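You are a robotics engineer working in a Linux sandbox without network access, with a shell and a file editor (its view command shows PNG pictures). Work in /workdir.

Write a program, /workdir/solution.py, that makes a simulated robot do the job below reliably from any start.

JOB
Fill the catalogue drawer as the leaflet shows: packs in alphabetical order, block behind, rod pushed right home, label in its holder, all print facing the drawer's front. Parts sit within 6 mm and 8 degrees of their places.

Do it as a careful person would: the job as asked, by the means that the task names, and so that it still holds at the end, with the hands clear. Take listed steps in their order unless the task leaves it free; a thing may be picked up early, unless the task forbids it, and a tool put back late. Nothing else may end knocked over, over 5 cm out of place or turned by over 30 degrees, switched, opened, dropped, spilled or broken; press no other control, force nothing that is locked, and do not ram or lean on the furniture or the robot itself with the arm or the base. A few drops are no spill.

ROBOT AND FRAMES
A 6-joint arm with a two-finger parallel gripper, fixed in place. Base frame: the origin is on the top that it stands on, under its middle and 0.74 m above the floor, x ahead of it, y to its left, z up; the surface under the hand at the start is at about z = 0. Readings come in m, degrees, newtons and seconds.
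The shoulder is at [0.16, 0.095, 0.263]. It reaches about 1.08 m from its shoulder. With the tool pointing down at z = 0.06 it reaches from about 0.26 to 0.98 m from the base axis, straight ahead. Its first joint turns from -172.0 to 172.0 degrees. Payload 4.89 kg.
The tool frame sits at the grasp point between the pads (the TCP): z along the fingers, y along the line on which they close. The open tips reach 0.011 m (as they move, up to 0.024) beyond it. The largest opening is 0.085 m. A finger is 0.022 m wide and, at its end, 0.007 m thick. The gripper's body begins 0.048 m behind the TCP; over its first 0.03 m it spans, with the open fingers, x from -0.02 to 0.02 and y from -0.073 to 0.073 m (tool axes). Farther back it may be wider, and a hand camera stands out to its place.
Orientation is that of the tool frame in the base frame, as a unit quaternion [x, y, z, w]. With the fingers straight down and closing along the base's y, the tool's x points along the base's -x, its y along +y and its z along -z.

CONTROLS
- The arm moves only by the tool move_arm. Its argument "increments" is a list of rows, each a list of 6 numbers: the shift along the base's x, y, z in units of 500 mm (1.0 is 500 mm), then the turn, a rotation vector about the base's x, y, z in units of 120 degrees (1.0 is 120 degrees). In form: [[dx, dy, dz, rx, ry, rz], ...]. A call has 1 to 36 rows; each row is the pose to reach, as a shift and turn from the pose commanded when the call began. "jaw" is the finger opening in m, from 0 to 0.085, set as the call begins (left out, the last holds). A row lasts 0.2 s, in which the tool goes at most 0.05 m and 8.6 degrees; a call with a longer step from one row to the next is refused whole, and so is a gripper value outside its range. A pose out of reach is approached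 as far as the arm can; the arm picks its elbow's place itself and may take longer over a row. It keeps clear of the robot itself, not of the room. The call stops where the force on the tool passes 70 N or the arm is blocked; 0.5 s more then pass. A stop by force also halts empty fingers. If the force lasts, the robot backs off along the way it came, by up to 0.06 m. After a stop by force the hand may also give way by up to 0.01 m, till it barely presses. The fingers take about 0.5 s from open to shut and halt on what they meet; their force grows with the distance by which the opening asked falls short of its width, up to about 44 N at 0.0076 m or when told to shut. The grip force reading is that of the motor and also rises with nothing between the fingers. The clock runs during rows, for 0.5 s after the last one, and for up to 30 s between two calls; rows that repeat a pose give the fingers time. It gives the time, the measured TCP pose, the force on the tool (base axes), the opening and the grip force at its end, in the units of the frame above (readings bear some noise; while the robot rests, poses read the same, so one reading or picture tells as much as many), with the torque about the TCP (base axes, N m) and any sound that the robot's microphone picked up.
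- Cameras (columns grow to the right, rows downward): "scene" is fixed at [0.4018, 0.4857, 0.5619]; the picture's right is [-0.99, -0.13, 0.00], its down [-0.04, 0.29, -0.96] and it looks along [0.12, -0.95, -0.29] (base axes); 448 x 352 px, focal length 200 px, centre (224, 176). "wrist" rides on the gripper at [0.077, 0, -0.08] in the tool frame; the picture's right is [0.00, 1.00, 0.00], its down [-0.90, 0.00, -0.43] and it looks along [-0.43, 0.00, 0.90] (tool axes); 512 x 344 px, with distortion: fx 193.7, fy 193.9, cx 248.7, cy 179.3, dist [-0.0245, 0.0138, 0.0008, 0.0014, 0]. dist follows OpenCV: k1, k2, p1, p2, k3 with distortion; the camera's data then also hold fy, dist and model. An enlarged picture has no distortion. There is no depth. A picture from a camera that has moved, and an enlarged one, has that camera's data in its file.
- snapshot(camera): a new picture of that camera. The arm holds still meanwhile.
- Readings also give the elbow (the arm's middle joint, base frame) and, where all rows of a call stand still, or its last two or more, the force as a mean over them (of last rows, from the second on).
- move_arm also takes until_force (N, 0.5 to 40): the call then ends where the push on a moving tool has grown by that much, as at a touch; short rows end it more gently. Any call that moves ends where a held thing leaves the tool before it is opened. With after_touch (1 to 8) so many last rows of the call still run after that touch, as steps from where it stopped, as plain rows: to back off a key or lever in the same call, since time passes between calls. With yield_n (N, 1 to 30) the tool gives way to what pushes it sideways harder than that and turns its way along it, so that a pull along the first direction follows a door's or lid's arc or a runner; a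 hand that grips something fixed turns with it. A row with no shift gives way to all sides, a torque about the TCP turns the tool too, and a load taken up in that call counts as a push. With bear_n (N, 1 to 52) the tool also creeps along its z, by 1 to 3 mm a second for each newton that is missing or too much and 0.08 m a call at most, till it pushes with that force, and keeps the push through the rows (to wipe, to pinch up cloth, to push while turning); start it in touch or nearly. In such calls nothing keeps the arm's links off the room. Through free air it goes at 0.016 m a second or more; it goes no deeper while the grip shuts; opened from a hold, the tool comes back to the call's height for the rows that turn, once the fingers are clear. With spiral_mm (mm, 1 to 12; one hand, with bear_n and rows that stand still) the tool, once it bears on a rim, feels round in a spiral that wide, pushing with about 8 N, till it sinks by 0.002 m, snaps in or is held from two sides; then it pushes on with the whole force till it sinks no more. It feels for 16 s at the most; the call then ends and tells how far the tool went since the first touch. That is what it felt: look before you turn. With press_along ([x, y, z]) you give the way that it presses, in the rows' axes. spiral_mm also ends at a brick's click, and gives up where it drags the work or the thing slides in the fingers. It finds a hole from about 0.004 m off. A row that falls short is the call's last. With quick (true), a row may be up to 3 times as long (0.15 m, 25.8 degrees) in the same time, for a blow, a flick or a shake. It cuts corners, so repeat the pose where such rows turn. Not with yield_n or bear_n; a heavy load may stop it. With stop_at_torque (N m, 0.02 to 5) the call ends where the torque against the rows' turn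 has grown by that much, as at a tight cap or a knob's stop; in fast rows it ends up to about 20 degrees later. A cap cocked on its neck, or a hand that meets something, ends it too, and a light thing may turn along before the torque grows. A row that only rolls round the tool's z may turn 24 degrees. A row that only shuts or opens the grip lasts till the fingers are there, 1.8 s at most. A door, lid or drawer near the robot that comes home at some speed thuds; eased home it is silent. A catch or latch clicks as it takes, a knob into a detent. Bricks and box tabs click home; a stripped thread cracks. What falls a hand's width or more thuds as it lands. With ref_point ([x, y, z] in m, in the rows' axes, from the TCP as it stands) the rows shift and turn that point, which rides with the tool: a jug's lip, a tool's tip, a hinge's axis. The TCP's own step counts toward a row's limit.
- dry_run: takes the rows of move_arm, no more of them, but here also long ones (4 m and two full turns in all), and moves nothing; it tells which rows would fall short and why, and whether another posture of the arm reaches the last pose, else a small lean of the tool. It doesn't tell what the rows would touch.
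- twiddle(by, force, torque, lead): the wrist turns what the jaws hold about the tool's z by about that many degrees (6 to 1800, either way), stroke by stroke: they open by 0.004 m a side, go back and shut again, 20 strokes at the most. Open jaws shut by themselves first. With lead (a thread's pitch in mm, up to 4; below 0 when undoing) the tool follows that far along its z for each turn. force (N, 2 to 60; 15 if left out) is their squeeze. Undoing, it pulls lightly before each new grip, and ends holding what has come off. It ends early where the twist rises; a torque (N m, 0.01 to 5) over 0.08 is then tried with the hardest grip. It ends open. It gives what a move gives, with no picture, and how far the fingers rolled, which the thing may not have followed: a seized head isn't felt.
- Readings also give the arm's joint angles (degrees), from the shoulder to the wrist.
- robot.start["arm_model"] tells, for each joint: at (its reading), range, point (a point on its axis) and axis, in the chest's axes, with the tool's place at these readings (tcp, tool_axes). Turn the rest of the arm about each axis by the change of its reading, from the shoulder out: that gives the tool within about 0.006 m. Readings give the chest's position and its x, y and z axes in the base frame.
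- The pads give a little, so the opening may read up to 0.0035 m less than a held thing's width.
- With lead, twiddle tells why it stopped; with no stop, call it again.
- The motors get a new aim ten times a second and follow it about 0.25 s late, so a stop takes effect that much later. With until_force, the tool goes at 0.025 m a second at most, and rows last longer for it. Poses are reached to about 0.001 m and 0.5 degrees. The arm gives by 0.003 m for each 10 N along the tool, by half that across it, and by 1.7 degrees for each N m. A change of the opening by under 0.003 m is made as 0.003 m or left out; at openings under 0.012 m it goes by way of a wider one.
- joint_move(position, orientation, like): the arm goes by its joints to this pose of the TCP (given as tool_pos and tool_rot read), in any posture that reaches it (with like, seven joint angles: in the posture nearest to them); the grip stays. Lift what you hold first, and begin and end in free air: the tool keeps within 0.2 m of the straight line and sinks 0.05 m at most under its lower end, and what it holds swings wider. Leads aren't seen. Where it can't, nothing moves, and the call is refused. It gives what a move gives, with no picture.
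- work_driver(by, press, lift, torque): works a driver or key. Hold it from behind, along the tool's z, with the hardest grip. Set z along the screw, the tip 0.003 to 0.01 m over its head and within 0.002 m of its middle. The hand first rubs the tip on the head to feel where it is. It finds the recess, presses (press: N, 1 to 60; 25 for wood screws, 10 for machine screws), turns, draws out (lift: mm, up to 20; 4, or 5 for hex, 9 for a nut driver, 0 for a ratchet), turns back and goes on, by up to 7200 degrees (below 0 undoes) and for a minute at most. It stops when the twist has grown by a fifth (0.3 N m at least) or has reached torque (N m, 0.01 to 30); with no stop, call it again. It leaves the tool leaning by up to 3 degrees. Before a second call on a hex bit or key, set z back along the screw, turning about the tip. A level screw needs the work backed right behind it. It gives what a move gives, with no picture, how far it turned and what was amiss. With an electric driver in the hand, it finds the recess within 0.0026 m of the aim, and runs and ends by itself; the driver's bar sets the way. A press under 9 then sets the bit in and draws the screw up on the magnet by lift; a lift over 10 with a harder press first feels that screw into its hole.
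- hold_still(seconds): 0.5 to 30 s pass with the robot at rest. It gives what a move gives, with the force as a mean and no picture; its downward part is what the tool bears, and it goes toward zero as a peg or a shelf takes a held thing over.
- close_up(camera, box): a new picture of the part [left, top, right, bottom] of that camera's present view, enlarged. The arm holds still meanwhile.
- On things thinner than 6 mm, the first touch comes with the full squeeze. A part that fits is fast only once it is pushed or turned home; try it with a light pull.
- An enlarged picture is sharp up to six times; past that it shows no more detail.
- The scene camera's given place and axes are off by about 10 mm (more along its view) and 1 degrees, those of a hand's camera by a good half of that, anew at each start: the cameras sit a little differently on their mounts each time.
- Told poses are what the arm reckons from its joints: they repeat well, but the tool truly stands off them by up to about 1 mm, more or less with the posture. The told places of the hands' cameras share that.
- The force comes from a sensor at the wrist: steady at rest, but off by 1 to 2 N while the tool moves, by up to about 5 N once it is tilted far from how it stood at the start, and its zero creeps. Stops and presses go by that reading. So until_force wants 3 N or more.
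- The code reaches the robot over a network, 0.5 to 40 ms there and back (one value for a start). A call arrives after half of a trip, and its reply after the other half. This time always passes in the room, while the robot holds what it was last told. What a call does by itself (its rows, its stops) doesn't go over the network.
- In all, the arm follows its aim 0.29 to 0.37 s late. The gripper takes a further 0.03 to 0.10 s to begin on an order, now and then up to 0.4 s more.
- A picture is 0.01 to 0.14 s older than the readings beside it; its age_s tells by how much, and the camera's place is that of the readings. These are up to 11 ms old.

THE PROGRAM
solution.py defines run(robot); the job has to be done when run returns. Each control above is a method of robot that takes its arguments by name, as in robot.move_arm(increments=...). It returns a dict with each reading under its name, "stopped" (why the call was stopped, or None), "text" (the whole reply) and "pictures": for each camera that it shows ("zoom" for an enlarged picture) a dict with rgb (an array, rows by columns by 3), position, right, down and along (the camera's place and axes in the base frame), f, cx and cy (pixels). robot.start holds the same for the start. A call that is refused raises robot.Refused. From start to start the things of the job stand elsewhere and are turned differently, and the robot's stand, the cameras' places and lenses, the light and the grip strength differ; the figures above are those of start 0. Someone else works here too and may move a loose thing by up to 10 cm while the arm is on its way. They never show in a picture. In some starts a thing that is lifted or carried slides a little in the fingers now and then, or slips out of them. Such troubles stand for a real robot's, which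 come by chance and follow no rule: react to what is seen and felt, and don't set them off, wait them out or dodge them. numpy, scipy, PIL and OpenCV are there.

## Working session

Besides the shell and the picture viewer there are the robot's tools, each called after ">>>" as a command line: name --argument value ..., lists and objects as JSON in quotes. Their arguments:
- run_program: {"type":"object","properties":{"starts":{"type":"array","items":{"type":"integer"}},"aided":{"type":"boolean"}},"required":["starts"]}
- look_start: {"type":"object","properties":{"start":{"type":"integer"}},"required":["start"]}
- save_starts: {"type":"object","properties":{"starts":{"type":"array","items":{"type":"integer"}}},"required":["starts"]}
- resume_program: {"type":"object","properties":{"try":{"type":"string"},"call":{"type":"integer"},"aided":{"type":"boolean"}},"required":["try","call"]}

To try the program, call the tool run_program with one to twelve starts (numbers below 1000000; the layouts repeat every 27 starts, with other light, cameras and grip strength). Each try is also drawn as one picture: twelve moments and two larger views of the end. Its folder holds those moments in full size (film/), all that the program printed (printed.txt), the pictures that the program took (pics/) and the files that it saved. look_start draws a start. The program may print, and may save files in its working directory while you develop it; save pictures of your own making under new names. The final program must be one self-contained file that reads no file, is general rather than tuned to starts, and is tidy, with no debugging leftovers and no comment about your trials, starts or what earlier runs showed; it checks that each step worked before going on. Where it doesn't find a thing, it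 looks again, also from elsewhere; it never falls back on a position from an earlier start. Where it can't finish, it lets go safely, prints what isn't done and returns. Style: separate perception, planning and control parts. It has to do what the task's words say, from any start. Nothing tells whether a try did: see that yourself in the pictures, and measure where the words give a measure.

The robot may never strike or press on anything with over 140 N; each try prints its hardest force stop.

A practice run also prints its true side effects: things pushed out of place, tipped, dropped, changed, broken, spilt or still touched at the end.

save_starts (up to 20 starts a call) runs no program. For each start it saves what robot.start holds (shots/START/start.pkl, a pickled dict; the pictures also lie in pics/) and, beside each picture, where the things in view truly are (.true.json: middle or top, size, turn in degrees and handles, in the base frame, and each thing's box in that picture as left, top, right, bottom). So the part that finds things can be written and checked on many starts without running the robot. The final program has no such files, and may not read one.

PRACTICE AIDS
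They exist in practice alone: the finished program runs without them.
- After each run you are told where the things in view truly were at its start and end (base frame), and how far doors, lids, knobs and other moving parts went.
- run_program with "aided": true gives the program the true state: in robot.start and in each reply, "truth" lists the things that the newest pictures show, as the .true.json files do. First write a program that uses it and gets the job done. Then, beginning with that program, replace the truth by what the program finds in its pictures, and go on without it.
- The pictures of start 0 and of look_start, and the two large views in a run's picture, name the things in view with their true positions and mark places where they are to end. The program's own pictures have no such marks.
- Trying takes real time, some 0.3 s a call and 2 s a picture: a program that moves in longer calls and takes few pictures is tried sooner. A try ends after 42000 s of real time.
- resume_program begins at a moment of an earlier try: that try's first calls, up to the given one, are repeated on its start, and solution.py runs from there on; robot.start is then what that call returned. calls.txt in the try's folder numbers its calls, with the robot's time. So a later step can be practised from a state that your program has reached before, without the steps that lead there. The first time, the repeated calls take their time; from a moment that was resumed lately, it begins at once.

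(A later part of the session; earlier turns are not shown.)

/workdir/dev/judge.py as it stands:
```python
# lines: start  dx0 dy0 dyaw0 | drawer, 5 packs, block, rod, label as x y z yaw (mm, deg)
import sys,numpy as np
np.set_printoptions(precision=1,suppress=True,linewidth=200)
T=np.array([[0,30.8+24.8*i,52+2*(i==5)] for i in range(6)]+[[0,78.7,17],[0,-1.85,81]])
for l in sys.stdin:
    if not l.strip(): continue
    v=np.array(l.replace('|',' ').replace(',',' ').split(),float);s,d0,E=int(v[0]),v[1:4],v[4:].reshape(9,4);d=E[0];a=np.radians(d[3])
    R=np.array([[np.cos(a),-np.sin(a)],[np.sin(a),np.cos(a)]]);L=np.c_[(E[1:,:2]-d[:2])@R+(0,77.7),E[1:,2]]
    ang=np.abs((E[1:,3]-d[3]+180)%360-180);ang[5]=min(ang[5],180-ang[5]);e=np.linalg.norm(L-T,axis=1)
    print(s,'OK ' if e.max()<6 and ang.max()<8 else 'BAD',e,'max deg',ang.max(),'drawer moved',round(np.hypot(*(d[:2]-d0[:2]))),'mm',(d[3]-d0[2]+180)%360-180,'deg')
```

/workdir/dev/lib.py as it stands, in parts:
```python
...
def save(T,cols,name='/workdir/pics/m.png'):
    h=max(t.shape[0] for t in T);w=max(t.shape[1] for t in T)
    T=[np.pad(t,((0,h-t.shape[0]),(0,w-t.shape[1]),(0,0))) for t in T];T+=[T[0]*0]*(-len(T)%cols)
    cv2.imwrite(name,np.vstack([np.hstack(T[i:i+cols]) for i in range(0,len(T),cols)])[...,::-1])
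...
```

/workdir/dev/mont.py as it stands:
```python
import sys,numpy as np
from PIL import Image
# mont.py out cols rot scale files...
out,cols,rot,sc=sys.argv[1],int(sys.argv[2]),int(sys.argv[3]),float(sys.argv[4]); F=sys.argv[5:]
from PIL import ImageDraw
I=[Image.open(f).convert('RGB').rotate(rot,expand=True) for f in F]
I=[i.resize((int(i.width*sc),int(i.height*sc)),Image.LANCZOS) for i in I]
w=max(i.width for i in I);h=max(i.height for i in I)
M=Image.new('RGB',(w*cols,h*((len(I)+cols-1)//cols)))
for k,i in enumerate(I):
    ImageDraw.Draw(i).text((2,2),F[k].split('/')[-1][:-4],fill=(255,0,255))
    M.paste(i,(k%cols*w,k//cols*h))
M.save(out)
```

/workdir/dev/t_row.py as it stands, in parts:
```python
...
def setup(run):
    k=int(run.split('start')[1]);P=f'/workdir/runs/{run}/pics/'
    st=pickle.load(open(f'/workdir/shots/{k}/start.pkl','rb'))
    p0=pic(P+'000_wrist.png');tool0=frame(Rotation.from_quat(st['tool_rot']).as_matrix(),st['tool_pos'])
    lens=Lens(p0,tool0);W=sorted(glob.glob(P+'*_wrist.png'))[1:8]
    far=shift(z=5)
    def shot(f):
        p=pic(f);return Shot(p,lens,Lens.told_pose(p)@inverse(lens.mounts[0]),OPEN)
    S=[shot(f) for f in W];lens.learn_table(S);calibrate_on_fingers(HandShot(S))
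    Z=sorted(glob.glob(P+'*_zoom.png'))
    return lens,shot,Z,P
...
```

```bash
cd /workdir && cat > /tmp/j115.txt <<'E'
594 543 -336 -92 | 547 -337 48 -92, 501 -336 52 -92, 525 -337 52 -92, 549 -336 52 -92, 573 -339 52 -92, 597 -339 52 -92, 621 -339 54 -92, 548 -337 17 -92, 468 -335 81 -92
595 293 511 8 | 292 513 48 8, 300 467 52 8, 295 491 52 8, 293 515 52 8, 289 539 52 8, 285 565 52 8, 281 589 54 -172, 292 513 17 8, 304 434 81 8
596 547 -306 124 | 544 -307 48 124, 582 -280 52 124, 562 -294 52 124, 542 -308 52 124, 522 -321 52 124, 498 -338 52 124, 478 -351 54 124, 543 -308 17 124, 610 -263 81 124
597 551 -315 23 | 551 -317 48 24, 569 -359 52 24, 560 -337 52 24, 550 -315 52 24, 541 -293 52 24, 531 -270 52 24, 519 -244 54 -156, 551 -316 17 24, 584 -389 81 24
598 178 380 82 | 176 380 48 68, 219 364 52 68, 195 372 52 68, 173 381 52 68, 151 391 52 68, 128 399 52 68, 106 407 54 -112, 175 380 17 68, 250 350 81 68
599 330 431 92 | 331 430 48 93, 376 433 52 92, 352 432 52 92, 328 429 52 92, 304 428 52 92, 280 427 52 92, 256 427 54 92, 331 430 17 93, 410 433 81 92
600 510 -313 -146 | 515 -321 48 -145, 490 -284 52 -145, 503 -304 52 -145, 517 -324 52 -145, 531 -344 52 -145, 544 -364 52 -145, 559 -383 54 35, 516 -322 17 -145, 470 -256 81 -145
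E
python dev/judge.py < /tmp/j115.txt
```

```text
594 OK  [1.1 0.8 1.3 1.8 2.3 3.1 0.  0.9] max deg 0.0 drawer moved 4 mm 0.0 deg
595 OK  [1.5 0.1 1.5 1.5 0.3 0.4 1.  1. ] max deg 0.0 drawer moved 2 mm 0.0 deg
596 OK  [1.2 0.7 0.6 1.6 3.2 2.3 0.5 0.5] max deg 0.0 drawer moved 3 mm 0.0 deg
597 OK  [1.4 0.2 0.5 1.6 1.5 2.6 0.4 0.9] max deg 0.0 drawer moved 2 mm 1.0 deg
598 OK  [1.6 1.5 0.5 0.9 0.8 2.4 0.4 0.3] max deg 0.0 drawer moved 2 mm -14.0 deg
599 OK  [1.9 1.4 0.9 0.7 1.3 2.2 1.  1.2] max deg 1.0 drawer moved 1 mm 1.0 deg
600 OK  [2.4 1.3 0.9 0.5 1.  1.2 0.5 0.6] max deg 0.0 drawer moved 9 mm 1.0 deg
```

>>> run_program --starts '[601,602,603,604,605,606,607]'

```text
start 601: the program ran to its end; ended at 701 s after 417 calls; force stops 0; side effects: none; picture: runs/116_start601/film.png
truly, at the start (base frame, m): oak catalogue drawer middle [0.349, 0.441, 0.048], turned 69.0 degrees; red card pack middle [0.366, 0.258, 0.046], turned -158.0 degrees; yellow card pack middle [0.176, 0.914, 0.046], turned 127.0 degrees; green card pack middle [0.409, 0.701, 0.046], turned -55.0 degrees; blue card pack middle [0.163, 0.617, 0.046], turned 92.0 degrees; purple card pack middle [0.317, 0.876, 0.046], turned -118.0 degrees; follower block middle [0.23, 0.698, 0.048], turned 81.0 degrees; brass card rod middle [0.239, 0.171, 0.02], turned -9.0 degrees; drawer label middle [0.463, 0.189, 0.022], turned -82.0 degrees; catalogue leaflet middle [0.609, 0.466, 0.133], turned -90.0 degrees; rod rest middle [0.239, 0.171, 0.012], turned -99.0 degrees; slotted label stand middle [0.463, 0.189, 0.007], turned -82.0 degrees
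truly, at the end (base frame, m): oak catalogue drawer middle [0.348, 0.441, 0.048], turned 68.0 degrees; red card pack middle [0.39, 0.425, 0.052], turned 68.0 degrees; yellow card pack middle [0.367, 0.433, 0.052], turned 68.0 degrees; green card pack middle [0.345, 0.441, 0.052], turned 68.0 degrees; blue card pack middle [0.32, 0.452, 0.052], turned 68.0 degrees; purple card pack middle [0.298, 0.462, 0.052], turned 68.0 degrees; follower block middle [0.275, 0.469, 0.054], turned -112.0 degrees; brass card rod middle [0.347, 0.441, 0.017], turned 68.0 degrees; drawer label middle [0.422, 0.412, 0.081], turned 68.0 degrees; catalogue leaflet middle [0.609, 0.466, 0.133], turned -90.0 degrees; slotted label stand middle [0.463, 0.189, 0.007], turned -82.0 degrees; rod rest middle [0.239, 0.171, 0.012], turned -99.0 degrees
The drawer is filled.

start 602: the program ran to its end; ended at 732 s after 444 calls; force stops 0; side effects: none; picture: runs/116_start602/film.png
truly, at the start (base frame, m): oak catalogue drawer middle [0.57, -0.305, 0.048], turned -153.0 degrees; red card pack middle [0.261, -0.336, 0.046], turned -85.0 degrees; yellow card pack middle [0.801, -0.155, 0.046], turned 170.0 degrees; green card pack middle [0.776, -0.409, 0.046], turned -5.0 degrees; blue card pack middle [0.727, -0.098, 0.046], turned -177.0 degrees; purple card pack middle [0.924, -0.263, 0.046], turned 88.0 degrees; follower block middle [0.809, -0.294, 0.048], turned 145.0 degrees; brass card rod middle [0.208, -0.181, 0.02], turned -120.0 degrees; drawer label middle [0.142, -0.288, 0.022], turned 166.0 degrees; catalogue leaflet middle [0.541, -0.594, 0.133], turned -179.0 degrees; rod rest middle [0.207, -0.18, 0.012], turned 150.0 degrees
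truly, at the end (base frame, m): oak catalogue drawer middle [0.572, -0.309, 0.048], turned -153.0 degrees; red card pack middle [0.551, -0.267, 0.052], turned -153.0 degrees; yellow card pack middle [0.56, -0.289, 0.052], turned -153.0 degrees; green card pack middle [0.572, -0.311, 0.052], turned -153.0 degrees; blue card pack middle [0.583, -0.332, 0.052], turned -153.0 degrees; purple card pack middle [0.597, -0.358, 0.052], turned -153.0 degrees; follower block middle [0.607, -0.38, 0.054], turned -153.0 degrees; brass card rod middle [0.572, -0.31, 0.017], turned -153.0 degrees; drawer label middle [0.536, -0.238, 0.081], turned -153.0 degrees; catalogue leaflet middle [0.541, -0.594, 0.133], turned -179.0 degrees; rod rest middle [0.207, -0.18, 0.012], turned 150.0 degrees
The drawer is filled.

start 603: the program ran to its end; ended at 633 s after 388 calls; force stops 0; side effects: none; picture: runs/116_start603/film.png
truly, at the start (base frame, m): oak catalogue drawer middle [0.516, -0.233, 0.048], turned -94.0 degrees; red card pack middle [0.392, -0.372, 0.046], turned -167.0 degrees; yellow card pack middle [0.892, -0.16, 0.046], turned -167.0 degrees; green card pack middle [0.815, -0.431, 0.046], turned 157.0 degrees; blue card pack middle [0.745, -0.172, 0.046], turned 37.0 degrees; purple card pack middle [0.91, -0.27, 0.046], turned 156.0 degrees; follower block middle [0.704, -0.32, 0.048], turned 153.0 degrees; brass card rod middle [0.26, -0.29, 0.02], turned -71.0 degrees; drawer label middle [0.279, -0.455, 0.022], turned -175.0 degrees; rod rest middle [0.259, -0.29, 0.012], turned -161.0 degrees; slotted label stand middle [0.279, -0.455, 0.007], turned -175.0 degrees
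truly, at the end (base frame, m): oak catalogue drawer middle [0.52, -0.233, 0.048], turned -94.0 degrees; red card pack middle [0.475, -0.23, 0.052], turned -94.0 degrees; yellow card pack middle [0.499, -0.232, 0.052], turned -94.0 degrees; green card pack middle [0.523, -0.234, 0.052], turned -94.0 degrees; blue card pack middle [0.547, -0.234, 0.052], turned -94.0 degrees; purple card pack middle [0.574, -0.238, 0.052], turned -94.0 degrees; follower block middle [0.598, -0.239, 0.054], turned -94.0 degrees; brass card rod middle [0.521, -0.234, 0.017], turned -94.0 degrees; drawer label middle [0.441, -0.228, 0.081], turned -94.0 degrees; rod rest middle [0.259, -0.289, 0.012], turned -161.0 degrees; slotted label stand middle [0.279, -0.455, 0.007], turned -175.0 degrees
The drawer is filled.

start 604: the program ran to its end; ended at 695 s after 431 calls; force stops 0; side effects: none; picture: runs/116_start604/film.png
truly, at the start (base frame, m): oak catalogue drawer middle [0.217, 0.546, 0.048], turned 54.0 degrees; red card pack middle [0.363, 0.322, 0.046], turned -34.0 degrees; yellow card pack middle [0.056, 0.863, 0.046], turned -71.0 degrees; green card pack middle [0.343, 0.743, 0.046], turned -57.0 degrees; blue card pack middle [0.045, 0.695, 0.046], turned -82.0 degrees; purple card pack middle [0.207, 0.952, 0.046], turned 156.0 degrees; follower block middle [0.149, 0.782, 0.048], turned -115.0 degrees; brass card rod middle [0.135, 0.22, 0.02], turned 7.0 degrees; drawer label middle [0.394, 0.226, 0.022], turned -110.0 degrees; rod rest middle [0.135, 0.22, 0.012], turned -83.0 degrees
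truly, at the end (base frame, m): oak catalogue drawer middle [0.216, 0.547, 0.048], turned 40.0 degrees; red card pack middle [0.246, 0.512, 0.052], turned 40.0 degrees; yellow card pack middle [0.229, 0.532, 0.052], turned 40.0 degrees; green card pack middle [0.214, 0.55, 0.052], turned 40.0 degrees; blue card pack middle [0.198, 0.569, 0.052], turned 40.0 degrees; purple card pack middle [0.182, 0.586, 0.052], turned 40.0 degrees; follower block middle [0.166, 0.604, 0.054], turned -140.0 degrees; brass card rod middle [0.215, 0.548, 0.017], turned 40.0 degrees; drawer label middle [0.267, 0.486, 0.081], turned 40.0 degrees; catalogue leaflet middle [0.518, 0.605, 0.133], turned -88.0 degrees; slotted label stand middle [0.394, 0.226, 0.007], turned -110.0 degrees; rod rest middle [0.134, 0.22, 0.012], turned -83.0 degrees
The drawer is filled.

start 605: the program ran to its end; ended at 672 s after 405 calls; force stops 0; side effects: none; picture: runs/116_start605/film.png
truly, at the start (base frame, m): oak catalogue drawer middle [0.25, 0.454, 0.048], turned -15.0 degrees; red card pack middle [0.323, 0.242, 0.046], turned 81.0 degrees; yellow card pack middle [0.107, 0.777, 0.046], turned -86.0 degrees; green card pack middle [0.451, 0.697, 0.046], turned -98.0 degrees; blue card pack middle [0.188, 0.721, 0.046], turned -71.0 degrees; purple card pack middle [0.353, 0.869, 0.046], turned 93.0 degrees; follower block middle [0.352, 0.719, 0.048], turned -85.0 degrees; brass card rod middle [0.247, 0.148, 0.02], turned 2.0 degrees; drawer label middle [0.341, 0.056, 0.022], turned -119.0 degrees
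truly, at the end (base frame, m): oak catalogue drawer middle [0.249, 0.453, 0.048], turned -14.0 degrees; red card pack middle [0.239, 0.408, 0.052], turned -14.0 degrees; yellow card pack middle [0.244, 0.432, 0.052], turned -14.0 degrees; green card pack middle [0.25, 0.455, 0.052], turned -14.0 degrees; blue card pack middle [0.256, 0.478, 0.052], turned -14.0 degrees; purple card pack middle [0.261, 0.504, 0.052], turned -14.0 degrees; follower block middle [0.267, 0.527, 0.054], turned 166.0 degrees; brass card rod middle [0.249, 0.453, 0.017], turned -14.0 degrees; drawer label middle [0.231, 0.376, 0.081], turned -14.0 degrees; rod rest middle [0.246, 0.147, 0.012], turned -88.0 degrees; slotted label stand middle [0.341, 0.056, 0.007], turned -119.0 degrees; catalogue leaflet middle [0.611, 0.544, 0.133], turned -94.0 degrees
The drawer is filled.

start 606: the program ran to its end; ended at 831 s after 490 calls; force stops 0; side effects: none; picture: runs/116_start606/film.png
truly, at the start (base frame, m): oak catalogue drawer middle [0.445, 0.037, 0.048], turned -102.0 degrees; red card pack middle [0.329, -0.151, 0.046], turned -108.0 degrees; yellow card pack middle [0.549, 0.373, 0.046], turned -165.0 degrees; green card pack middle [0.728, 0.065, 0.046], turned -112.0 degrees; blue card pack middle [0.576, 0.285, 0.046], turned -126.0 degrees; purple card pack middle [0.752, 0.291, 0.046], turned 142.0 degrees; follower block middle [0.643, 0.178, 0.048], turned -42.0 degrees; brass card rod middle [0.199, -0.13, 0.005], turned -36.0 degrees; drawer label middle [0.172, -0.284, 0.022], turned -116.0 degrees
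truly, at the end (base frame, m): oak catalogue drawer middle [0.444, 0.035, 0.048], turned -103.0 degrees; red card pack middle [0.399, 0.044, 0.052], turned -103.0 degrees; yellow card pack middle [0.423, 0.04, 0.052], turned -103.0 degrees; green card pack middle [0.447, 0.035, 0.052], turned -103.0 degrees; blue card pack middle [0.47, 0.029, 0.052], turned -103.0 degrees; purple card pack middle [0.499, 0.024, 0.052], turned -103.0 degrees; follower block middle [0.522, 0.019, 0.054], turned 77.0 degrees; brass card rod middle [0.445, 0.035, 0.017], turned -103.0 degrees; drawer label middle [0.367, 0.053, 0.081], turned -103.0 degrees; rod rest middle [0.163, -0.092, 0.012], turned -135.0 degrees
The drawer is filled.

start 607: the program ran to its end; ended at 664 s after 390 calls; force stops 0; side effects: none; picture: runs/116_start607/film.png
truly, at the start (base frame, m): oak catalogue drawer middle [0.344, 0.498, 0.048], turned -155.0 degrees; red card pack middle [0.489, 0.27, 0.046], turned -37.0 degrees; yellow card pack middle [0.179, 0.862, 0.046], turned -69.0 degrees; green card pack middle [0.417, 0.755, 0.046], turned -149.0 degrees; blue card pack middle [0.107, 0.681, 0.046], turned -72.0 degrees; purple card pack middle [0.451, 0.884, 0.046], turned -14.0 degrees; follower block middle [0.304, 0.707, 0.048], turned -77.0 degrees; brass card rod middle [0.262, 0.192, 0.02], turned -27.0 degrees; drawer label middle [0.444, 0.098, 0.022], turned -99.0 degrees; catalogue leaflet middle [0.616, 0.566, 0.133], turned -87.0 degrees; rod rest middle [0.261, 0.192, 0.012], turned -117.0 degrees
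truly, at the end (base frame, m): oak catalogue drawer middle [0.345, 0.495, 0.048], turned -154.0 degrees; red card pack middle [0.327, 0.537, 0.052], turned -154.0 degrees; yellow card pack middle [0.337, 0.514, 0.052], turned -154.0 degrees; green card pack middle [0.346, 0.492, 0.052], turned -155.0 degrees; blue card pack middle [0.357, 0.471, 0.052], turned -154.0 degrees; purple card pack middle [0.366, 0.448, 0.052], turned -154.0 degrees; follower block middle [0.378, 0.427, 0.054], turned -154.0 degrees; brass card rod middle [0.346, 0.495, 0.017], turned -154.0 degrees; drawer label middle [0.312, 0.567, 0.081], turned -155.0 degrees; catalogue leaflet middle [0.616, 0.566, 0.133], turned -87.0 degrees
The drawer is filled.
```

```bash
cd /workdir && cat > /tmp/j116.txt <<'E'
601 349 441 69 | 348 441 48 68, 390 425 52 68, 367 433 52 68, 345 441 52 68, 320 452 52 68, 298 462 52 68, 275 469 54 -112, 347 441 17 68, 422 412 81 68
602 570 -305 -153 | 572 -309 48 -153, 551 -267 52 -153, 560 -289 52 -153, 572 -311 52 -153, 583 -332 52 -153, 597 -358 52 -153, 607 -380 54 -153, 572 -310 17 -153, 536 -238 81 -153
603 516 -233 -94 | 520 -233 48 -94, 475 -230 52 -94, 499 -232 52 -94, 523 -234 52 -94, 547 -234 52 -94, 574 -238 52 -94, 598 -239 54 -94, 521 -234 17 -94, 441 -228 81 -94
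604 217 546 54 | 216 547 48 40, 246 512 52 40, 229 532 52 40, 214 550 52 40, 198 569 52 40, 182 586 52 40, 166 604 54 -140, 215 548 17 40, 267 486 81 40
605 250 454 -15 | 249 453 48 -14, 239 408 52 -14, 244 432 52 -14, 250 455 52 -14, 256 478 52 -14, 261 504 52 -14, 267 527 54 166, 249 453 17 -14, 231 376 81 -14
606 445 37 -102 | 444 35 48 -103, 399 44 52 -103, 423 40 52 -103, 447 35 52 -103, 470 29 52 -103, 499 24 52 -103, 522 19 54 77, 445 35 17 -103, 367 53 81 -103
607 344 498 -155 | 345 495 48 -154, 327 537 52 -154, 337 514 52 -154, 346 492 52 -155, 357 471 52 -154, 366 448 52 -154, 378 427 54 -154, 346 495 17 -154, 312 567 81 -155
E
python dev/judge.py < /tmp/j116.txt; for r in runs/115_start* runs/116_start*; do echo "$r: $(ls $r/pics | grep wrist.png | tail -n +9 | sed 's/_wrist.png//' | sort -n | tr '\n' ' ')"; done; awk 'length>125 {print NR": "$0}' solution.py
```

```text
601 OK  [2.2 1.5 1.1 2.6 2.1 1.8 0.4 0.8] max deg 0.0 drawer moved 1 mm -1.0 deg
602 OK  [0.4 2.  1.3 2.1 2.7 2.3 0.5 0.2] max deg 0.0 drawer moved 4 mm 0.0 deg
603 OK  [1.8 1.2 0.9 1.  2.3 1.3 0.9 0.7] max deg 0.0 drawer moved 4 mm 0.0 deg
604 OK  [0.9 2.3 1.  1.  1.1 2.1 0.4 0.1] max deg 0.0 drawer moved 1 mm -14.0 deg
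605 OK  [1.4 0.6 0.7 1.7 0.7 1.  1.  1.3] max deg 0.0 drawer moved 1 mm 1.0 deg
606 OK  [1.7 0.5 0.7 0.8 4.1 3.2 0.2 0.5] max deg 0.0 drawer moved 2 mm -1.0 deg
607 OK  [2.6 1.9 0.6 0.7 1.9 1.5 1.1 1.9] max deg 1.0 drawer moved 3 mm 1.0 deg
runs/115_start594: 160 
runs/115_start595: 
runs/115_start596: 
runs/115_start597: 
runs/115_start598: 
runs/115_start599: 
runs/115_start600: 
runs/116_start601: 
runs/116_start602: 
runs/116_start603: 
runs/116_start604: 277 
runs/116_start605: 
runs/116_start606: 293 
runs/116_start607: 
1293:                 for x in (-0.06, -0.03, 0, 0.03, 0.045) for seat in sides(x, 0) for depth in (1.8, 3, 5, 7) for tilt in slants
1305:                       for depth, spare, roll in ((0.02, 0.016, 0), (0.01, 0.006, 0), (0.009, 0.016, 18), (0.009, 0.016, -18))]
2396:         grip = self.hands.take_hold(rod, [grip for grip in knob_grips() if self.planner.delivers(rod, grip, knob_course()[1:])])
```

>>> run_program --starts '[608,609,610,611,612,613,614]'

```text
start 608: the program ran to its end; ended at 758 s after 447 calls; force stops 0; side effects: none; picture: runs/117_start608/film.png
truly, at the start (base frame, m): oak catalogue drawer middle [0.335, 0.225, 0.048], turned 101.0 degrees; red card pack middle [0.388, -0.005, 0.046], turned -65.0 degrees; yellow card pack middle [0.178, 0.654, 0.046], turned 118.0 degrees; green card pack middle [0.409, 0.463, 0.046], turned -97.0 degrees; blue card pack middle [0.128, 0.399, 0.046], turned 157.0 degrees; purple card pack middle [0.332, 0.621, 0.046], turned -99.0 degrees; follower block middle [0.227, 0.461, 0.048], turned -90.0 degrees; brass card rod middle [0.216, -0.067, 0.02], turned -33.0 degrees; drawer label middle [0.26, -0.197, 0.022], turned -78.0 degrees; catalogue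 leaflet middle [0.576, 0.193, 0.133], turned -94.0 degrees; rod rest middle [0.216, -0.067, 0.012], turned -123.0 degrees
truly, at the end (base frame, m): oak catalogue drawer middle [0.336, 0.224, 0.048], turned 102.0 degrees; red card pack middle [0.38, 0.234, 0.052], turned 102.0 degrees; yellow card pack middle [0.356, 0.228, 0.052], turned 102.0 degrees; green card pack middle [0.333, 0.222, 0.052], turned 102.0 degrees; blue card pack middle [0.309, 0.218, 0.052], turned 102.0 degrees; purple card pack middle [0.282, 0.213, 0.052], turned 102.0 degrees; follower block middle [0.259, 0.206, 0.054], turned 103.0 degrees; brass card rod middle [0.335, 0.224, 0.017], turned 102.0 degrees; drawer label middle [0.413, 0.241, 0.081], turned 102.0 degrees; catalogue leaflet middle [0.576, 0.193, 0.133], turned -94.0 degrees
The drawer is filled.

start 609: the program ran to its end; ended at 695 s after 415 calls; force stops 0; side effects: none; picture: runs/117_start609/film.png
truly, at the start (base frame, m): oak catalogue drawer middle [0.264, 0.481, 0.048], turned 2.0 degrees; red card pack middle [0.404, 0.272, 0.046], turned -88.0 degrees; yellow card pack middle [0.179, 0.908, 0.046], turned -106.0 degrees; green card pack middle [0.484, 0.707, 0.046], turned -81.0 degrees; blue card pack middle [0.194, 0.657, 0.046], turned 134.0 degrees; purple card pack middle [0.399, 0.906, 0.046], turned -97.0 degrees; follower block middle [0.361, 0.694, 0.048], turned 169.0 degrees; brass card rod middle [0.064, 0.217, 0.02], turned -20.0 degrees; drawer label middle [0.359, 0.114, 0.022], turned -85.0 degrees; rod rest middle [0.063, 0.216, 0.012], turned -110.0 degrees
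truly, at the end (base frame, m): oak catalogue drawer middle [0.264, 0.484, 0.048], turned 2.0 degrees; red card pack middle [0.267, 0.439, 0.052], turned 3.0 degrees; yellow card pack middle [0.266, 0.463, 0.052], turned 3.0 degrees; green card pack middle [0.265, 0.487, 0.052], turned 3.0 degrees; blue card pack middle [0.262, 0.511, 0.052], turned 3.0 degrees; purple card pack middle [0.263, 0.538, 0.052], turned 3.0 degrees; follower block middle [0.261, 0.562, 0.054], turned -177.0 degrees; brass card rod middle [0.264, 0.485, 0.017], turned 3.0 degrees; drawer label middle [0.268, 0.405, 0.081], turned 2.0 degrees; catalogue leaflet middle [0.591, 0.401, 0.133], turned -98.0 degrees; rod rest middle [0.063, 0.217, 0.012], turned -110.0 degrees; slotted label stand middle [0.359, 0.114, 0.007], turned -85.0 degrees
The drawer is filled.

start 610: the program ran to its end; ended at 688 s after 416 calls; force stops 0; side effects: none; picture: runs/117_start610/film.png
truly, at the start (base frame, m): oak catalogue drawer middle [0.305, 0.478, 0.048], turned -28.0 degrees; red card pack middle [0.294, 0.165, 0.046], turned 72.0 degrees; yellow card pack middle [0.097, 0.806, 0.046], turned 87.0 degrees; green card pack middle [0.384, 0.712, 0.046], turned -115.0 degrees; blue card pack middle [0.203, 0.694, 0.046], turned -123.0 degrees; purple card pack middle [0.186, 0.837, 0.046], turned -47.0 degrees; follower block middle [0.295, 0.76, 0.048], turned -90.0 degrees; brass card rod middle [0.104, 0.298, 0.02], turned 7.0 degrees; drawer label middle [0.363, 0.105, 0.022], turned -71.0 degrees; catalogue leaflet middle [0.611, 0.547, 0.133], turned -95.0 degrees; rod rest middle [0.104, 0.297, 0.012], turned -83.0 degrees; slotted label stand middle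 [0.363, 0.105, 0.007], turned -71.0 degrees
truly, at the end (base frame, m): oak catalogue drawer middle [0.306, 0.48, 0.048], turned -28.0 degrees; red card pack middle [0.284, 0.44, 0.052], turned -29.0 degrees; yellow card pack middle [0.296, 0.461, 0.052], turned -29.0 degrees; green card pack middle [0.308, 0.482, 0.052], turned -29.0 degrees; blue card pack middle [0.321, 0.504, 0.052], turned -29.0 degrees; purple card pack middle [0.332, 0.526, 0.052], turned -28.0 degrees; follower block middle [0.344, 0.547, 0.054], turned -28.0 degrees; brass card rod middle [0.307, 0.481, 0.017], turned -28.0 degrees; drawer label middle [0.268, 0.412, 0.081], turned -29.0 degrees; rod rest middle [0.103, 0.297, 0.012], turned -83.0 degrees; slotted label stand middle [0.363, 0.105, 0.007], turned -71.0 degrees; catalogue leaflet middle [0.611, 0.547, 0.133], turned -95.0 degrees
The drawer is filled.

start 611: the program ran to its end; ended at 753 s after 441 calls; force stops 0; side effects: none; picture: runs/117_start611/film.png
truly, at the start (base frame, m): oak catalogue drawer middle [0.526, -0.225, 0.048], turned 149.0 degrees; red card pack middle [0.339, -0.411, 0.046], turned 9.0 degrees; yellow card pack middle [0.881, -0.141, 0.046], turned -44.0 degrees; green card pack middle [0.681, -0.408, 0.046], turned -3.0 degrees; blue card pack middle [0.734, -0.234, 0.046], turned 174.0 degrees; purple card pack middle [0.839, -0.393, 0.046], turned 156.0 degrees; follower block middle [0.753, -0.303, 0.048], turned -6.0 degrees; brass card rod middle [0.179, -0.223, 0.005], turned 91.0 degrees; drawer label middle [0.165, -0.292, 0.022], turned -150.0 degrees; rod rest middle [0.25, -0.18, 0.012], turned 180.0 degrees; slotted label stand middle [0.165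, -0.292, 0.007], turned -150.0 degrees; catalogue leaflet middle [0.553, -0.581, 0.133], turned -177.0 degrees
truly, at the end (base frame, m): oak catalogue drawer middle [0.524, -0.228, 0.048], turned 149.0 degrees; red card pack middle [0.547, -0.188, 0.052], turned 149.0 degrees; yellow card pack middle [0.535, -0.209, 0.052], turned 149.0 degrees; green card pack middle [0.522, -0.229, 0.052], turned 149.0 degrees; blue card pack middle [0.51, -0.25, 0.052], turned 149.0 degrees; purple card pack middle [0.495, -0.274, 0.052], turned 149.0 degrees; follower block middle [0.483, -0.295, 0.054], turned 149.0 degrees; brass card rod middle [0.524, -0.229, 0.016], turned 149.0 degrees; drawer label middle [0.565, -0.16, 0.081], turned 149.0 degrees; rod rest middle [0.25, -0.18, 0.012], turned 180.0 degrees
The drawer is filled.

start 612: the program ran to its end; ended at 886 s after 501 calls; force stops 0; side effects: none; picture: runs/117_start612/film.png
truly, at the start (base frame, m): oak catalogue drawer middle [0.251, 0.446, 0.048], turned -24.0 degrees; red card pack middle [0.433, 0.291, 0.046], turned 86.0 degrees; yellow card pack middle [0.091, 0.767, 0.046], turned -94.0 degrees; green card pack middle [0.378, 0.703, 0.046], turned -106.0 degrees; blue card pack middle [0.192, 0.661, 0.046], turned -85.0 degrees; purple card pack middle [0.374, 0.92, 0.046], turned -91.0 degrees; follower block middle [0.266, 0.666, 0.048], turned -74.0 degrees; brass card rod middle [0.166, 0.217, 0.02], turned -37.0 degrees; drawer label middle [0.405, 0.102, 0.022], turned -113.0 degrees
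truly, at the end (base frame, m): oak catalogue drawer middle [0.25, 0.446, 0.048], turned -23.0 degrees; red card pack middle [0.231, 0.404, 0.052], turned -23.0 degrees; yellow card pack middle [0.242, 0.426, 0.052], turned -23.0 degrees; green card pack middle [0.251, 0.449, 0.052], turned -23.0 degrees; blue card pack middle [0.261, 0.471, 0.052], turned -23.0 degrees; purple card pack middle [0.269, 0.493, 0.052], turned -23.0 degrees; follower block middle [0.279, 0.516, 0.054], turned 157.0 degrees; brass card rod middle [0.25, 0.447, 0.016], turned -23.0 degrees; drawer label middle [0.219, 0.373, 0.081], turned -23.0 degrees; rod rest middle [0.165, 0.218, 0.012], turned -127.0 degrees; slotted label stand middle [0.405, 0.102, 0.007], turned -113.0 degrees
The drawer is filled.

start 613: the program ran to its end; ended at 682 s after 409 calls; force stops 0; side effects: none; picture: runs/117_start613/film.png
truly, at the start (base frame, m): oak catalogue drawer middle [0.553, -0.212, 0.048], turned -25.0 degrees; red card pack middle [0.304, -0.304, 0.046], turned 177.0 degrees; yellow card pack middle [0.913, -0.105, 0.046], turned 163.0 degrees; green card pack middle [0.758, -0.42, 0.046], turned -48.0 degrees; blue card pack middle [0.816, -0.228, 0.046], turned 169.0 degrees; purple card pack middle [0.906, -0.444, 0.046], turned 12.0 degrees; follower block middle [0.786, -0.307, 0.048], turned -180.0 degrees; brass card rod middle [0.275, -0.077, 0.02], turned -53.0 degrees; drawer label middle [0.188, -0.38, 0.022], turned -165.0 degrees; rod rest middle [0.274, -0.078, 0.012], turned -143.0 degrees
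truly, at the end (base frame, m): oak catalogue drawer middle [0.556, -0.209, 0.048], turned -40.0 degrees; red card pack middle [0.528, -0.245, 0.052], turned -40.0 degrees; yellow card pack middle [0.543, -0.226, 0.052], turned -40.0 degrees; green card pack middle [0.557, -0.207, 0.052], turned -40.0 degrees; blue card pack middle [0.572, -0.188, 0.052], turned -40.0 degrees; purple card pack middle [0.59, -0.167, 0.052], turned -39.0 degrees; follower block middle [0.606, -0.149, 0.054], turned 141.0 degrees; brass card rod middle [0.557, -0.209, 0.017], turned -40.0 degrees; drawer label middle [0.505, -0.27, 0.081], turned -40.0 degrees; catalogue leaflet middle [0.458, -0.575, 0.133], turned -174.0 degrees; slotted label stand middle [0.188, -0.38, 0.007], turned -165.0 degrees; rod rest middle [0.274, -0.077, 0.012], turned -142.0 degrees
The drawer is filled.

start 614: the program ran to its end; ended at 660 s after 404 calls; force stops 0; side effects: none; picture: runs/117_start614/film.png
truly, at the start (base frame, m): oak catalogue drawer middle [0.482, -0.339, 0.048], turned -137.0 degrees; red card pack middle [0.263, -0.457, 0.046], turned 176.0 degrees; yellow card pack middle [0.866, -0.099, 0.046], turned 4.0 degrees; green card pack middle [0.794, -0.431, 0.046], turned 177.0 degrees; blue card pack middle [0.757, -0.231, 0.046], turned -141.0 degrees; purple card pack middle [0.959, -0.327, 0.046], turned 72.0 degrees; follower block middle [0.782, -0.326, 0.048], turned 173.0 degrees; brass card rod middle [0.248, -0.146, 0.02], turned -104.0 degrees; drawer label middle [0.173, -0.288, 0.022], turned -175.0 degrees; catalogue leaflet middle [0.468, -0.618, 0.133], turned 176.0 degrees
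truly, at the end (base frame, m): oak catalogue drawer middle [0.491, -0.354, 0.048], turned -149.0 degrees; red card pack middle [0.467, -0.315, 0.052], turned -149.0 degrees; yellow card pack middle [0.481, -0.335, 0.052], turned -149.0 degrees; green card pack middle [0.493, -0.356, 0.052], turned -149.0 degrees; blue card pack middle [0.506, -0.377, 0.052], turned -149.0 degrees; purple card pack middle [0.518, -0.398, 0.052], turned -149.0 degrees; follower block middle [0.531, -0.418, 0.054], turned 31.0 degrees; brass card rod middle [0.492, -0.355, 0.017], turned -149.0 degrees; drawer label middle [0.45, -0.286, 0.081], turned -149.0 degrees; rod rest middle [0.248, -0.145, 0.012], turned 166.0 degrees; slotted label stand middle [0.173, -0.288, 0.007], turned -175.0 degrees; catalogue leaflet middle [0.468, -0.618, 0.133], turned 176.0 degrees
The drawer is filled.
```

```bash
cd /workdir && md5sum solution.py && cat > /tmp/j117.txt <<'E'
608 335 225 101 | 336 224 48 102, 380 234 52 102, 356 228 52 102, 333 222 52 102, 309 218 52 102, 282 213 52 102, 259 206 54 103, 335 224 17 102, 413 241 81 102
609 264 481 2 | 264 484 48 2, 267 439 52 3, 266 463 52 3, 265 487 52 3, 262 511 52 3, 263 538 52 3, 261 562 54 -177, 264 485 17 3, 268 405 81 2
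610 305 478 -28 | 306 480 48 -28, 284 440 52 -29, 296 461 52 -29, 308 482 52 -29, 321 504 52 -29, 332 526 52 -28, 344 547 54 -28, 307 481 17 -28, 268 412 81 -29
611 526 -225 149 | 524 -228 48 149, 547 -188 52 149, 535 -209 52 149, 522 -229 52 149, 510 -250 52 149, 495 -274 52 149, 483 -295 54 149, 524 -229 16 149, 565 -160 81 149
612 251 446 -24 | 250 446 48 -23, 231 404 52 -23, 242 426 52 -23, 251 449 52 -23, 261 471 52 -23, 269 493 52 -23, 279 516 54 157, 250 447 16 -23, 219 373 81 -23
613 553 -212 -25 | 556 -209 48 -40, 528 -245 52 -40, 543 -226 52 -40, 557 -207 52 -40, 572 -188 52 -40, 590 -167 52 -39, 606 -149 54 141, 557 -209 17 -40, 505 -270 81 -40
614 482 -339 -137 | 491 -354 48 -149, 467 -315 52 -149, 481 -335 52 -149, 493 -356 52 -149, 506 -377 52 -149, 518 -398 52 -149, 531 -418 54 31, 492 -355 17 -149, 450 -286 81 -149
E
python dev/judge.py < /tmp/j117.txt; ls runs | tail -8
```

```text
1f972ea1413de8aa427bd8271c84a3e2  solution.py
608 OK  [1.9 1.7 1.5 0.3 2.8 2.5 0.2 0.9] max deg 1.0 drawer moved 1 mm 1.0 deg
609 OK  [2.3 1.6 1.1 1.1 1.9 1.  0.  1.3] max deg 1.0 drawer moved 3 mm 0.0 deg
610 OK  [1.4 0.6 0.8 2.1 1.5 2.1 0.5 2.3] max deg 1.0 drawer moved 2 mm 0.0 deg
611 OK  [1.2 0.4 1.4 1.6 2.4 1.6 1.1 0.2] max deg 0.0 drawer moved 4 mm 0.0 deg
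612 OK  [1.4 0.7 0.5 0.4 1.8 1.5 1.1 0.2] max deg 0.0 drawer moved 1 mm 1.0 deg
613 OK  [2.1 1.2 0.7 1.7 2.  1.  0.8 0.1] max deg 1.0 drawer moved 4 mm -15.0 deg
614 OK  [1.2 1.4 0.7 1.  0.8 2.1 0.5 0.2] max deg 0.0 drawer moved 17 mm -12.0 deg
116_start607
117_start608
117_start609
117_start610
117_start611
117_start612
117_start613
117_start614
```

>>> run_program --starts '[615,616,617,618,619,620]'

```text
start 615: the program ran to its end; ended at 687 s after 403 calls; force stops 0; side effects: none; picture: runs/118_start615/film.png
truly, at the start (base frame, m): oak catalogue drawer middle [0.559, -0.244, 0.048], turned -32.0 degrees; red card pack middle [0.232, -0.483, 0.046], turned -168.0 degrees; yellow card pack middle [0.863, -0.209, 0.046], turned -154.0 degrees; green card pack middle [0.789, -0.383, 0.046], turned 176.0 degrees; blue card pack middle [0.737, -0.131, 0.046], turned -58.0 degrees; purple card pack middle [0.929, -0.386, 0.046], turned 154.0 degrees; follower block middle [0.801, -0.297, 0.048], turned 178.0 degrees; brass card rod middle [0.236, -0.271, 0.005], turned -115.0 degrees; drawer label middle [0.157, -0.4, 0.022], turned -177.0 degrees; catalogue leaflet middle [0.586, -0.585, 0.133], turned -172.0 degrees; rod rest middle [0.25, -0.18, 0.012], turned 180.0 degrees
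truly, at the end (base frame, m): oak catalogue drawer middle [0.56, -0.242, 0.048], turned -32.0 degrees; red card pack middle [0.535, -0.281, 0.052], turned -32.0 degrees; yellow card pack middle [0.547, -0.261, 0.052], turned -32.0 degrees; green card pack middle [0.561, -0.239, 0.052], turned -32.0 degrees; blue card pack middle [0.574, -0.218, 0.052], turned -32.0 degrees; purple card pack middle [0.588, -0.197, 0.052], turned -32.0 degrees; follower block middle [0.6, -0.176, 0.054], turned -32.0 degrees; brass card rod middle [0.561, -0.241, 0.017], turned -32.0 degrees; drawer label middle [0.518, -0.31, 0.081], turned -32.0 degrees; catalogue leaflet middle [0.586, -0.585, 0.133], turned -172.0 degrees; slotted label stand middle [0.157, -0.4, 0.007], turned -177.0 degrees; rod rest middle [0.25, -0.18, 0.012], turned 180.0 degrees
The drawer is filled.

start 616: the program ran to its end; ended at 667 s after 411 calls; force stops 0; side effects: none; picture: runs/118_start616/film.png
truly, at the start (base frame, m): oak catalogue drawer middle [0.533, -0.251, 0.048], turned -101.0 degrees; red card pack middle [0.282, -0.506, 0.046], turned 106.0 degrees; yellow card pack middle [0.906, -0.178, 0.046], turned -140.0 degrees; green card pack middle [0.81, -0.372, 0.046], turned 166.0 degrees; blue card pack middle [0.738, -0.135, 0.046], turned -1.0 degrees; purple card pack middle [0.98, -0.369, 0.046], turned 19.0 degrees; follower block middle [0.689, -0.436, 0.048], turned 1.0 degrees; brass card rod middle [0.306, -0.312, 0.02], turned -78.0 degrees; drawer label middle [0.112, -0.301, 0.022], turned 176.0 degrees; rod rest middle [0.306, -0.312, 0.012], turned -168.0 degrees
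truly, at the end (base frame, m): oak catalogue drawer middle [0.536, -0.252, 0.048], turned -101.0 degrees; red card pack middle [0.49, -0.245, 0.052], turned -101.0 degrees; yellow card pack middle [0.514, -0.249, 0.052], turned -101.0 degrees; green card pack middle [0.54, -0.254, 0.052], turned -101.0 degrees; blue card pack middle [0.564, -0.257, 0.052], turned -101.0 degrees; purple card pack middle [0.588, -0.262, 0.052], turned -101.0 degrees; follower block middle [0.611, -0.267, 0.054], turned 79.0 degrees; brass card rod middle [0.537, -0.252, 0.017], turned -101.0 degrees; drawer label middle [0.458, -0.237, 0.081], turned -101.0 degrees; rod rest middle [0.306, -0.312, 0.012], turned -168.0 degrees; slotted label stand middle [0.112, -0.301, 0.007], turned 176.0 degrees; catalogue leaflet middle [0.542, -0.602, 0.133], turned -179.0 degrees
The drawer is filled.

start 617: the program ran to its end; ended at 714 s after 422 calls; force stops 0; side effects: none; picture: runs/118_start617/film.png
truly, at the start (base frame, m): oak catalogue drawer middle [0.271, 0.243, 0.048], turned -8.0 degrees; red card pack middle [0.459, -0.042, 0.046], turned -167.0 degrees; yellow card pack middle [0.154, 0.657, 0.046], turned -81.0 degrees; green card pack middle [0.431, 0.454, 0.046], turned -86.0 degrees; blue card pack middle [0.232, 0.491, 0.046], turned -89.0 degrees; purple card pack middle [0.318, 0.645, 0.046], turned -79.0 degrees; follower block middle [0.358, 0.444, 0.048], turned -61.0 degrees; brass card rod middle [0.261, -0.025, 0.02], turned -9.0 degrees; drawer label middle [0.268, -0.191, 0.022], turned -92.0 degrees
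truly, at the end (base frame, m): oak catalogue drawer middle [0.269, 0.242, 0.048], turned -7.0 degrees; red card pack middle [0.263, 0.196, 0.052], turned -7.0 degrees; yellow card pack middle [0.268, 0.22, 0.052], turned -7.0 degrees; green card pack middle [0.27, 0.244, 0.052], turned -7.0 degrees; blue card pack middle [0.273, 0.268, 0.052], turned -7.0 degrees; purple card pack middle [0.276, 0.297, 0.052], turned -7.0 degrees; follower block middle [0.279, 0.321, 0.054], turned 173.0 degrees; brass card rod middle [0.269, 0.243, 0.017], turned -7.0 degrees; drawer label middle [0.259, 0.164, 0.081], turned -7.0 degrees; rod rest middle [0.261, -0.026, 0.012], turned -99.0 degrees; slotted label stand middle [0.268, -0.191, 0.007], turned -92.0 degrees; catalogue leaflet middle [0.579, 0.315, 0.133], turned -93.0 degrees
The drawer is filled.

start 618: the program ran to its end; ended at 756 s after 455 calls; force stops 0; side effects: none; picture: runs/118_start618/film.png
truly, at the start (base frame, m): oak catalogue drawer middle [0.223, 0.496, 0.048], turned 118.0 degrees; red card pack middle [0.292, 0.285, 0.046], turned -64.0 degrees; yellow card pack middle [0.125, 0.869, 0.046], turned -57.0 degrees; green card pack middle [0.395, 0.622, 0.046], turned -77.0 degrees; blue card pack middle [0.178, 0.739, 0.046], turned 151.0 degrees; purple card pack middle [0.256, 0.939, 0.046], turned -110.0 degrees; follower block middle [0.287, 0.731, 0.048], turned -71.0 degrees; brass card rod middle [0.041, 0.21, 0.02], turned 35.0 degrees; drawer label middle [0.417, 0.13, 0.022], turned -61.0 degrees
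truly, at the end (base frame, m): oak catalogue drawer middle [0.2, 0.474, 0.048], turned 134.0 degrees; red card pack middle [0.233, 0.506, 0.052], turned 134.0 degrees; yellow card pack middle [0.216, 0.489, 0.052], turned 134.0 degrees; green card pack middle [0.198, 0.473, 0.052], turned 134.0 degrees; blue card pack middle [0.181, 0.456, 0.052], turned 134.0 degrees; purple card pack middle [0.163, 0.438, 0.052], turned 134.0 degrees; follower block middle [0.146, 0.421, 0.054], turned 134.0 degrees; brass card rod middle [0.2, 0.474, 0.016], turned 134.0 degrees; drawer label middle [0.258, 0.53, 0.081], turned 134.0 degrees; catalogue leaflet middle [0.558, 0.487, 0.133], turned -95.0 degrees
The drawer is filled.

start 619: the program ran to its end; ended at 719 s after 419 calls; force stops 0; side effects: none; picture: runs/118_start619/film.png
truly, at the start (base frame, m): oak catalogue drawer middle [0.319, 0.449, 0.048], turned -123.0 degrees; red card pack middle [0.289, 0.169, 0.046], turned -115.0 degrees; yellow card pack middle [0.099, 0.885, 0.046], turned -106.0 degrees; green card pack middle [0.43, 0.741, 0.046], turned -108.0 degrees; blue card pack middle [0.147, 0.712, 0.046], turned -57.0 degrees; purple card pack middle [0.244, 0.867, 0.046], turned 106.0 degrees; follower block middle [0.328, 0.636, 0.048], turned -175.0 degrees; brass card rod middle [0.106, 0.282, 0.02], turned -23.0 degrees; drawer label middle [0.453, 0.141, 0.022], turned -110.0 degrees; catalogue leaflet middle [0.58, 0.407, 0.133], turned -93.0 degrees; slotted label stand middle [0.453, 0.141, 0.007], turned -110.0 degrees; rod rest middle [0.106, 0.281, 0.012], turned -113.0 degrees
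truly, at the end (base frame, m): oak catalogue drawer middle [0.322, 0.446, 0.048], turned -123.0 degrees; red card pack middle [0.284, 0.471, 0.052], turned -123.0 degrees; yellow card pack middle [0.304, 0.458, 0.052], turned -123.0 degrees; green card pack middle [0.324, 0.444, 0.052], turned -123.0 degrees; blue card pack middle [0.344, 0.432, 0.052], turned -123.0 degrees; purple card pack middle [0.367, 0.419, 0.052], turned -123.0 degrees; follower block middle [0.387, 0.406, 0.054], turned -123.0 degrees; brass card rod middle [0.323, 0.446, 0.016], turned -123.0 degrees; drawer label middle [0.256, 0.489, 0.081], turned -123.0 degrees; rod rest middle [0.107, 0.281, 0.012], turned -114.0 degrees; catalogue leaflet middle [0.58, 0.407, 0.133], turned -93.0 degrees
The drawer is filled.

start 620: the program ran to its end; ended at 729 s after 427 calls; force stops 0; side effects: none; picture: runs/118_start620/film.png
truly, at the start (base frame, m): oak catalogue drawer middle [0.528, -0.287, 0.048], turned 83.0 degrees; red card pack middle [0.27, -0.359, 0.046], turned 149.0 degrees; yellow card pack middle [0.946, -0.189, 0.046], turned 174.0 degrees; green card pack middle [0.747, -0.414, 0.046], turned -152.0 degrees; blue card pack middle [0.749, -0.097, 0.046], turned -141.0 degrees; purple card pack middle [0.957, -0.334, 0.046], turned -172.0 degrees; follower block middle [0.783, -0.313, 0.048], turned 173.0 degrees; brass card rod middle [0.306, -0.149, 0.02], turned -88.0 degrees; drawer label middle [0.115, -0.339, 0.022], turned 179.0 degrees; rod rest middle [0.306, -0.149, 0.012], turned -178.0 degrees
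truly, at the end (base frame, m): oak catalogue drawer middle [0.524, -0.287, 0.048], turned 83.0 degrees; red card pack middle [0.57, -0.291, 0.052], turned 83.0 degrees; yellow card pack middle [0.546, -0.288, 0.052], turned 83.0 degrees; green card pack middle [0.522, -0.287, 0.052], turned 83.0 degrees; blue card pack middle [0.497, -0.283, 0.052], turned 83.0 degrees; purple card pack middle [0.471, -0.282, 0.052], turned 83.0 degrees; follower block middle [0.447, -0.279, 0.054], turned -97.0 degrees; brass card rod middle [0.523, -0.287, 0.016], turned 83.0 degrees; drawer label middle [0.603, -0.297, 0.081], turned 83.0 degrees; catalogue leaflet middle [0.591, -0.61, 0.133], turned -177.0 degrees; rod rest middle [0.306, -0.149, 0.012], turned -178.0 degrees
The drawer is filled.
```

```bash
cd /workdir && cat > /tmp/j118.txt <<'E'
615 559 -244 -32 | 560 -242 48 -32, 535 -281 52 -32, 547 -261 52 -32, 561 -239 52 -32, 574 -218 52 -32, 588 -197 52 -32, 600 -176 54 -32, 561 -241 17 -32, 518 -310 81 -32
616 533 -251 -101 | 536 -252 48 -101, 490 -245 52 -101, 514 -249 52 -101, 540 -254 52 -101, 564 -257 52 -101, 588 -262 52 -101, 611 -267 54 79, 537 -252 17 -101, 458 -237 81 -101
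617 271 243 -8 | 269 242 48 -7, 263 196 52 -7, 268 220 52 -7, 270 244 52 -7, 273 268 52 -7, 276 297 52 -7, 279 321 54 173, 269 243 17 -7, 259 164 81 -7
618 223 496 118 | 200 474 48 134, 233 506 52 134, 216 489 52 134, 198 473 52 134, 181 456 52 134, 163 438 52 134, 146 421 54 134, 200 474 16 134, 258 530 81 134
619 319 449 -123 | 322 446 48 -123, 284 471 52 -123, 304 458 52 -123, 324 444 52 -123, 344 432 52 -123, 367 419 52 -123, 387 406 54 -123, 323 446 16 -123, 256 489 81 -123
620 528 -287 83 | 524 -287 48 83, 570 -291 52 83, 546 -288 52 83, 522 -287 52 83, 497 -283 52 83, 471 -282 52 83, 447 -279 54 -97, 523 -287 16 83, 603 -297 81 83
E
python dev/judge.py < /tmp/j118.txt; F=""; for r in runs/11[5-8]_start*; do for f in $(ls $r/pics | grep wrist.png | sort -n | tail -n +9 | head -3); do F="$F $r/pics/$f"; done; done; echo $F | tr ' ' '\n'; python dev/mont.py /tmp/m.png 3 0 0.7 $F; md5sum solution.py runs/118_start620/solution.py
python - <<'E'
import glob
from PIL import Image, ImageDraw
R=sorted(glob.glob('/workdir/runs/11[5-8]_start*'))[-10:]
M=Image.new('RGB',(5*280,2*250))
for k,r in enumerate(R):
    i=Image.open(r+'/film.png').convert('RGB').crop((790,620,1126,920)).resize((280,250),Image.LANCZOS)
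    ImageDraw.Draw(i).text((3,3),r[-3:],fill=(255,255,255));M.paste(i,(k%5*280,k//5*250))
M=Image.new('RGB',(5*270,2*182))
for k,r in enumerate(R):
    f=sorted(glob.glob(r+'/pics/*_zoom.png'),key=lambda s:int(s.split('/')[-1].split('_')[0]))[-2]
    i=Image.open(f).convert('RGB').resize((270,182),Image.LANCZOS);ImageDraw.Draw(i).text((3,3),r[-3:],fill=(255,0,255));M.paste(i,(k%5*270,k//5*182))
M.save('/tmp/e.png')
E
```

```text
615 OK  [0.8 1.3 0.8 0.9 0.7 1.1 0.5 0.6] max deg 0.0 drawer moved 2 mm 0.0 deg
616 OK  [1.9 1.3 2.  1.  0.7 0.7 0.2 0.2] max deg 0.0 drawer moved 3 mm 0.0 deg
617 OK  [0.6 1.7 1.  1.4 3.2 2.5 0.1 1. ] max deg 0.0 drawer moved 2 mm 1.0 deg
618 OK  [0.9 0.4 0.9 1.4 0.7 1.6 1.4 1.1] max deg 0.0 drawer moved 32 mm 16.0 deg
619 OK  [1.4 0.5 0.6 1.4 1.9 2.  1.2 0.8] max deg 0.0 drawer moved 4 mm 0.0 deg
620 OK  [1.8 1.7 0.8 0.7 1.8 1.5 1.  0.3] max deg 0.0 drawer moved 4 mm 0.0 deg
runs/115_start594/pics/160_wrist.png
runs/116_start604/pics/277_wrist.png
runs/116_start606/pics/293_wrist.png
runs/117_start610/pics/213_wrist.png
runs/117_start612/pics/107_wrist.png
runs/117_start612/pics/229_wrist.png
runs/118_start618/pics/317_wrist.png
runs/118_start620/pics/250_wrist.png
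1f972ea1413de8aa427bd8271c84a3e2  solution.py
1f972ea1413de8aa427bd8271c84a3e2  runs/118_start620/solution.py
```

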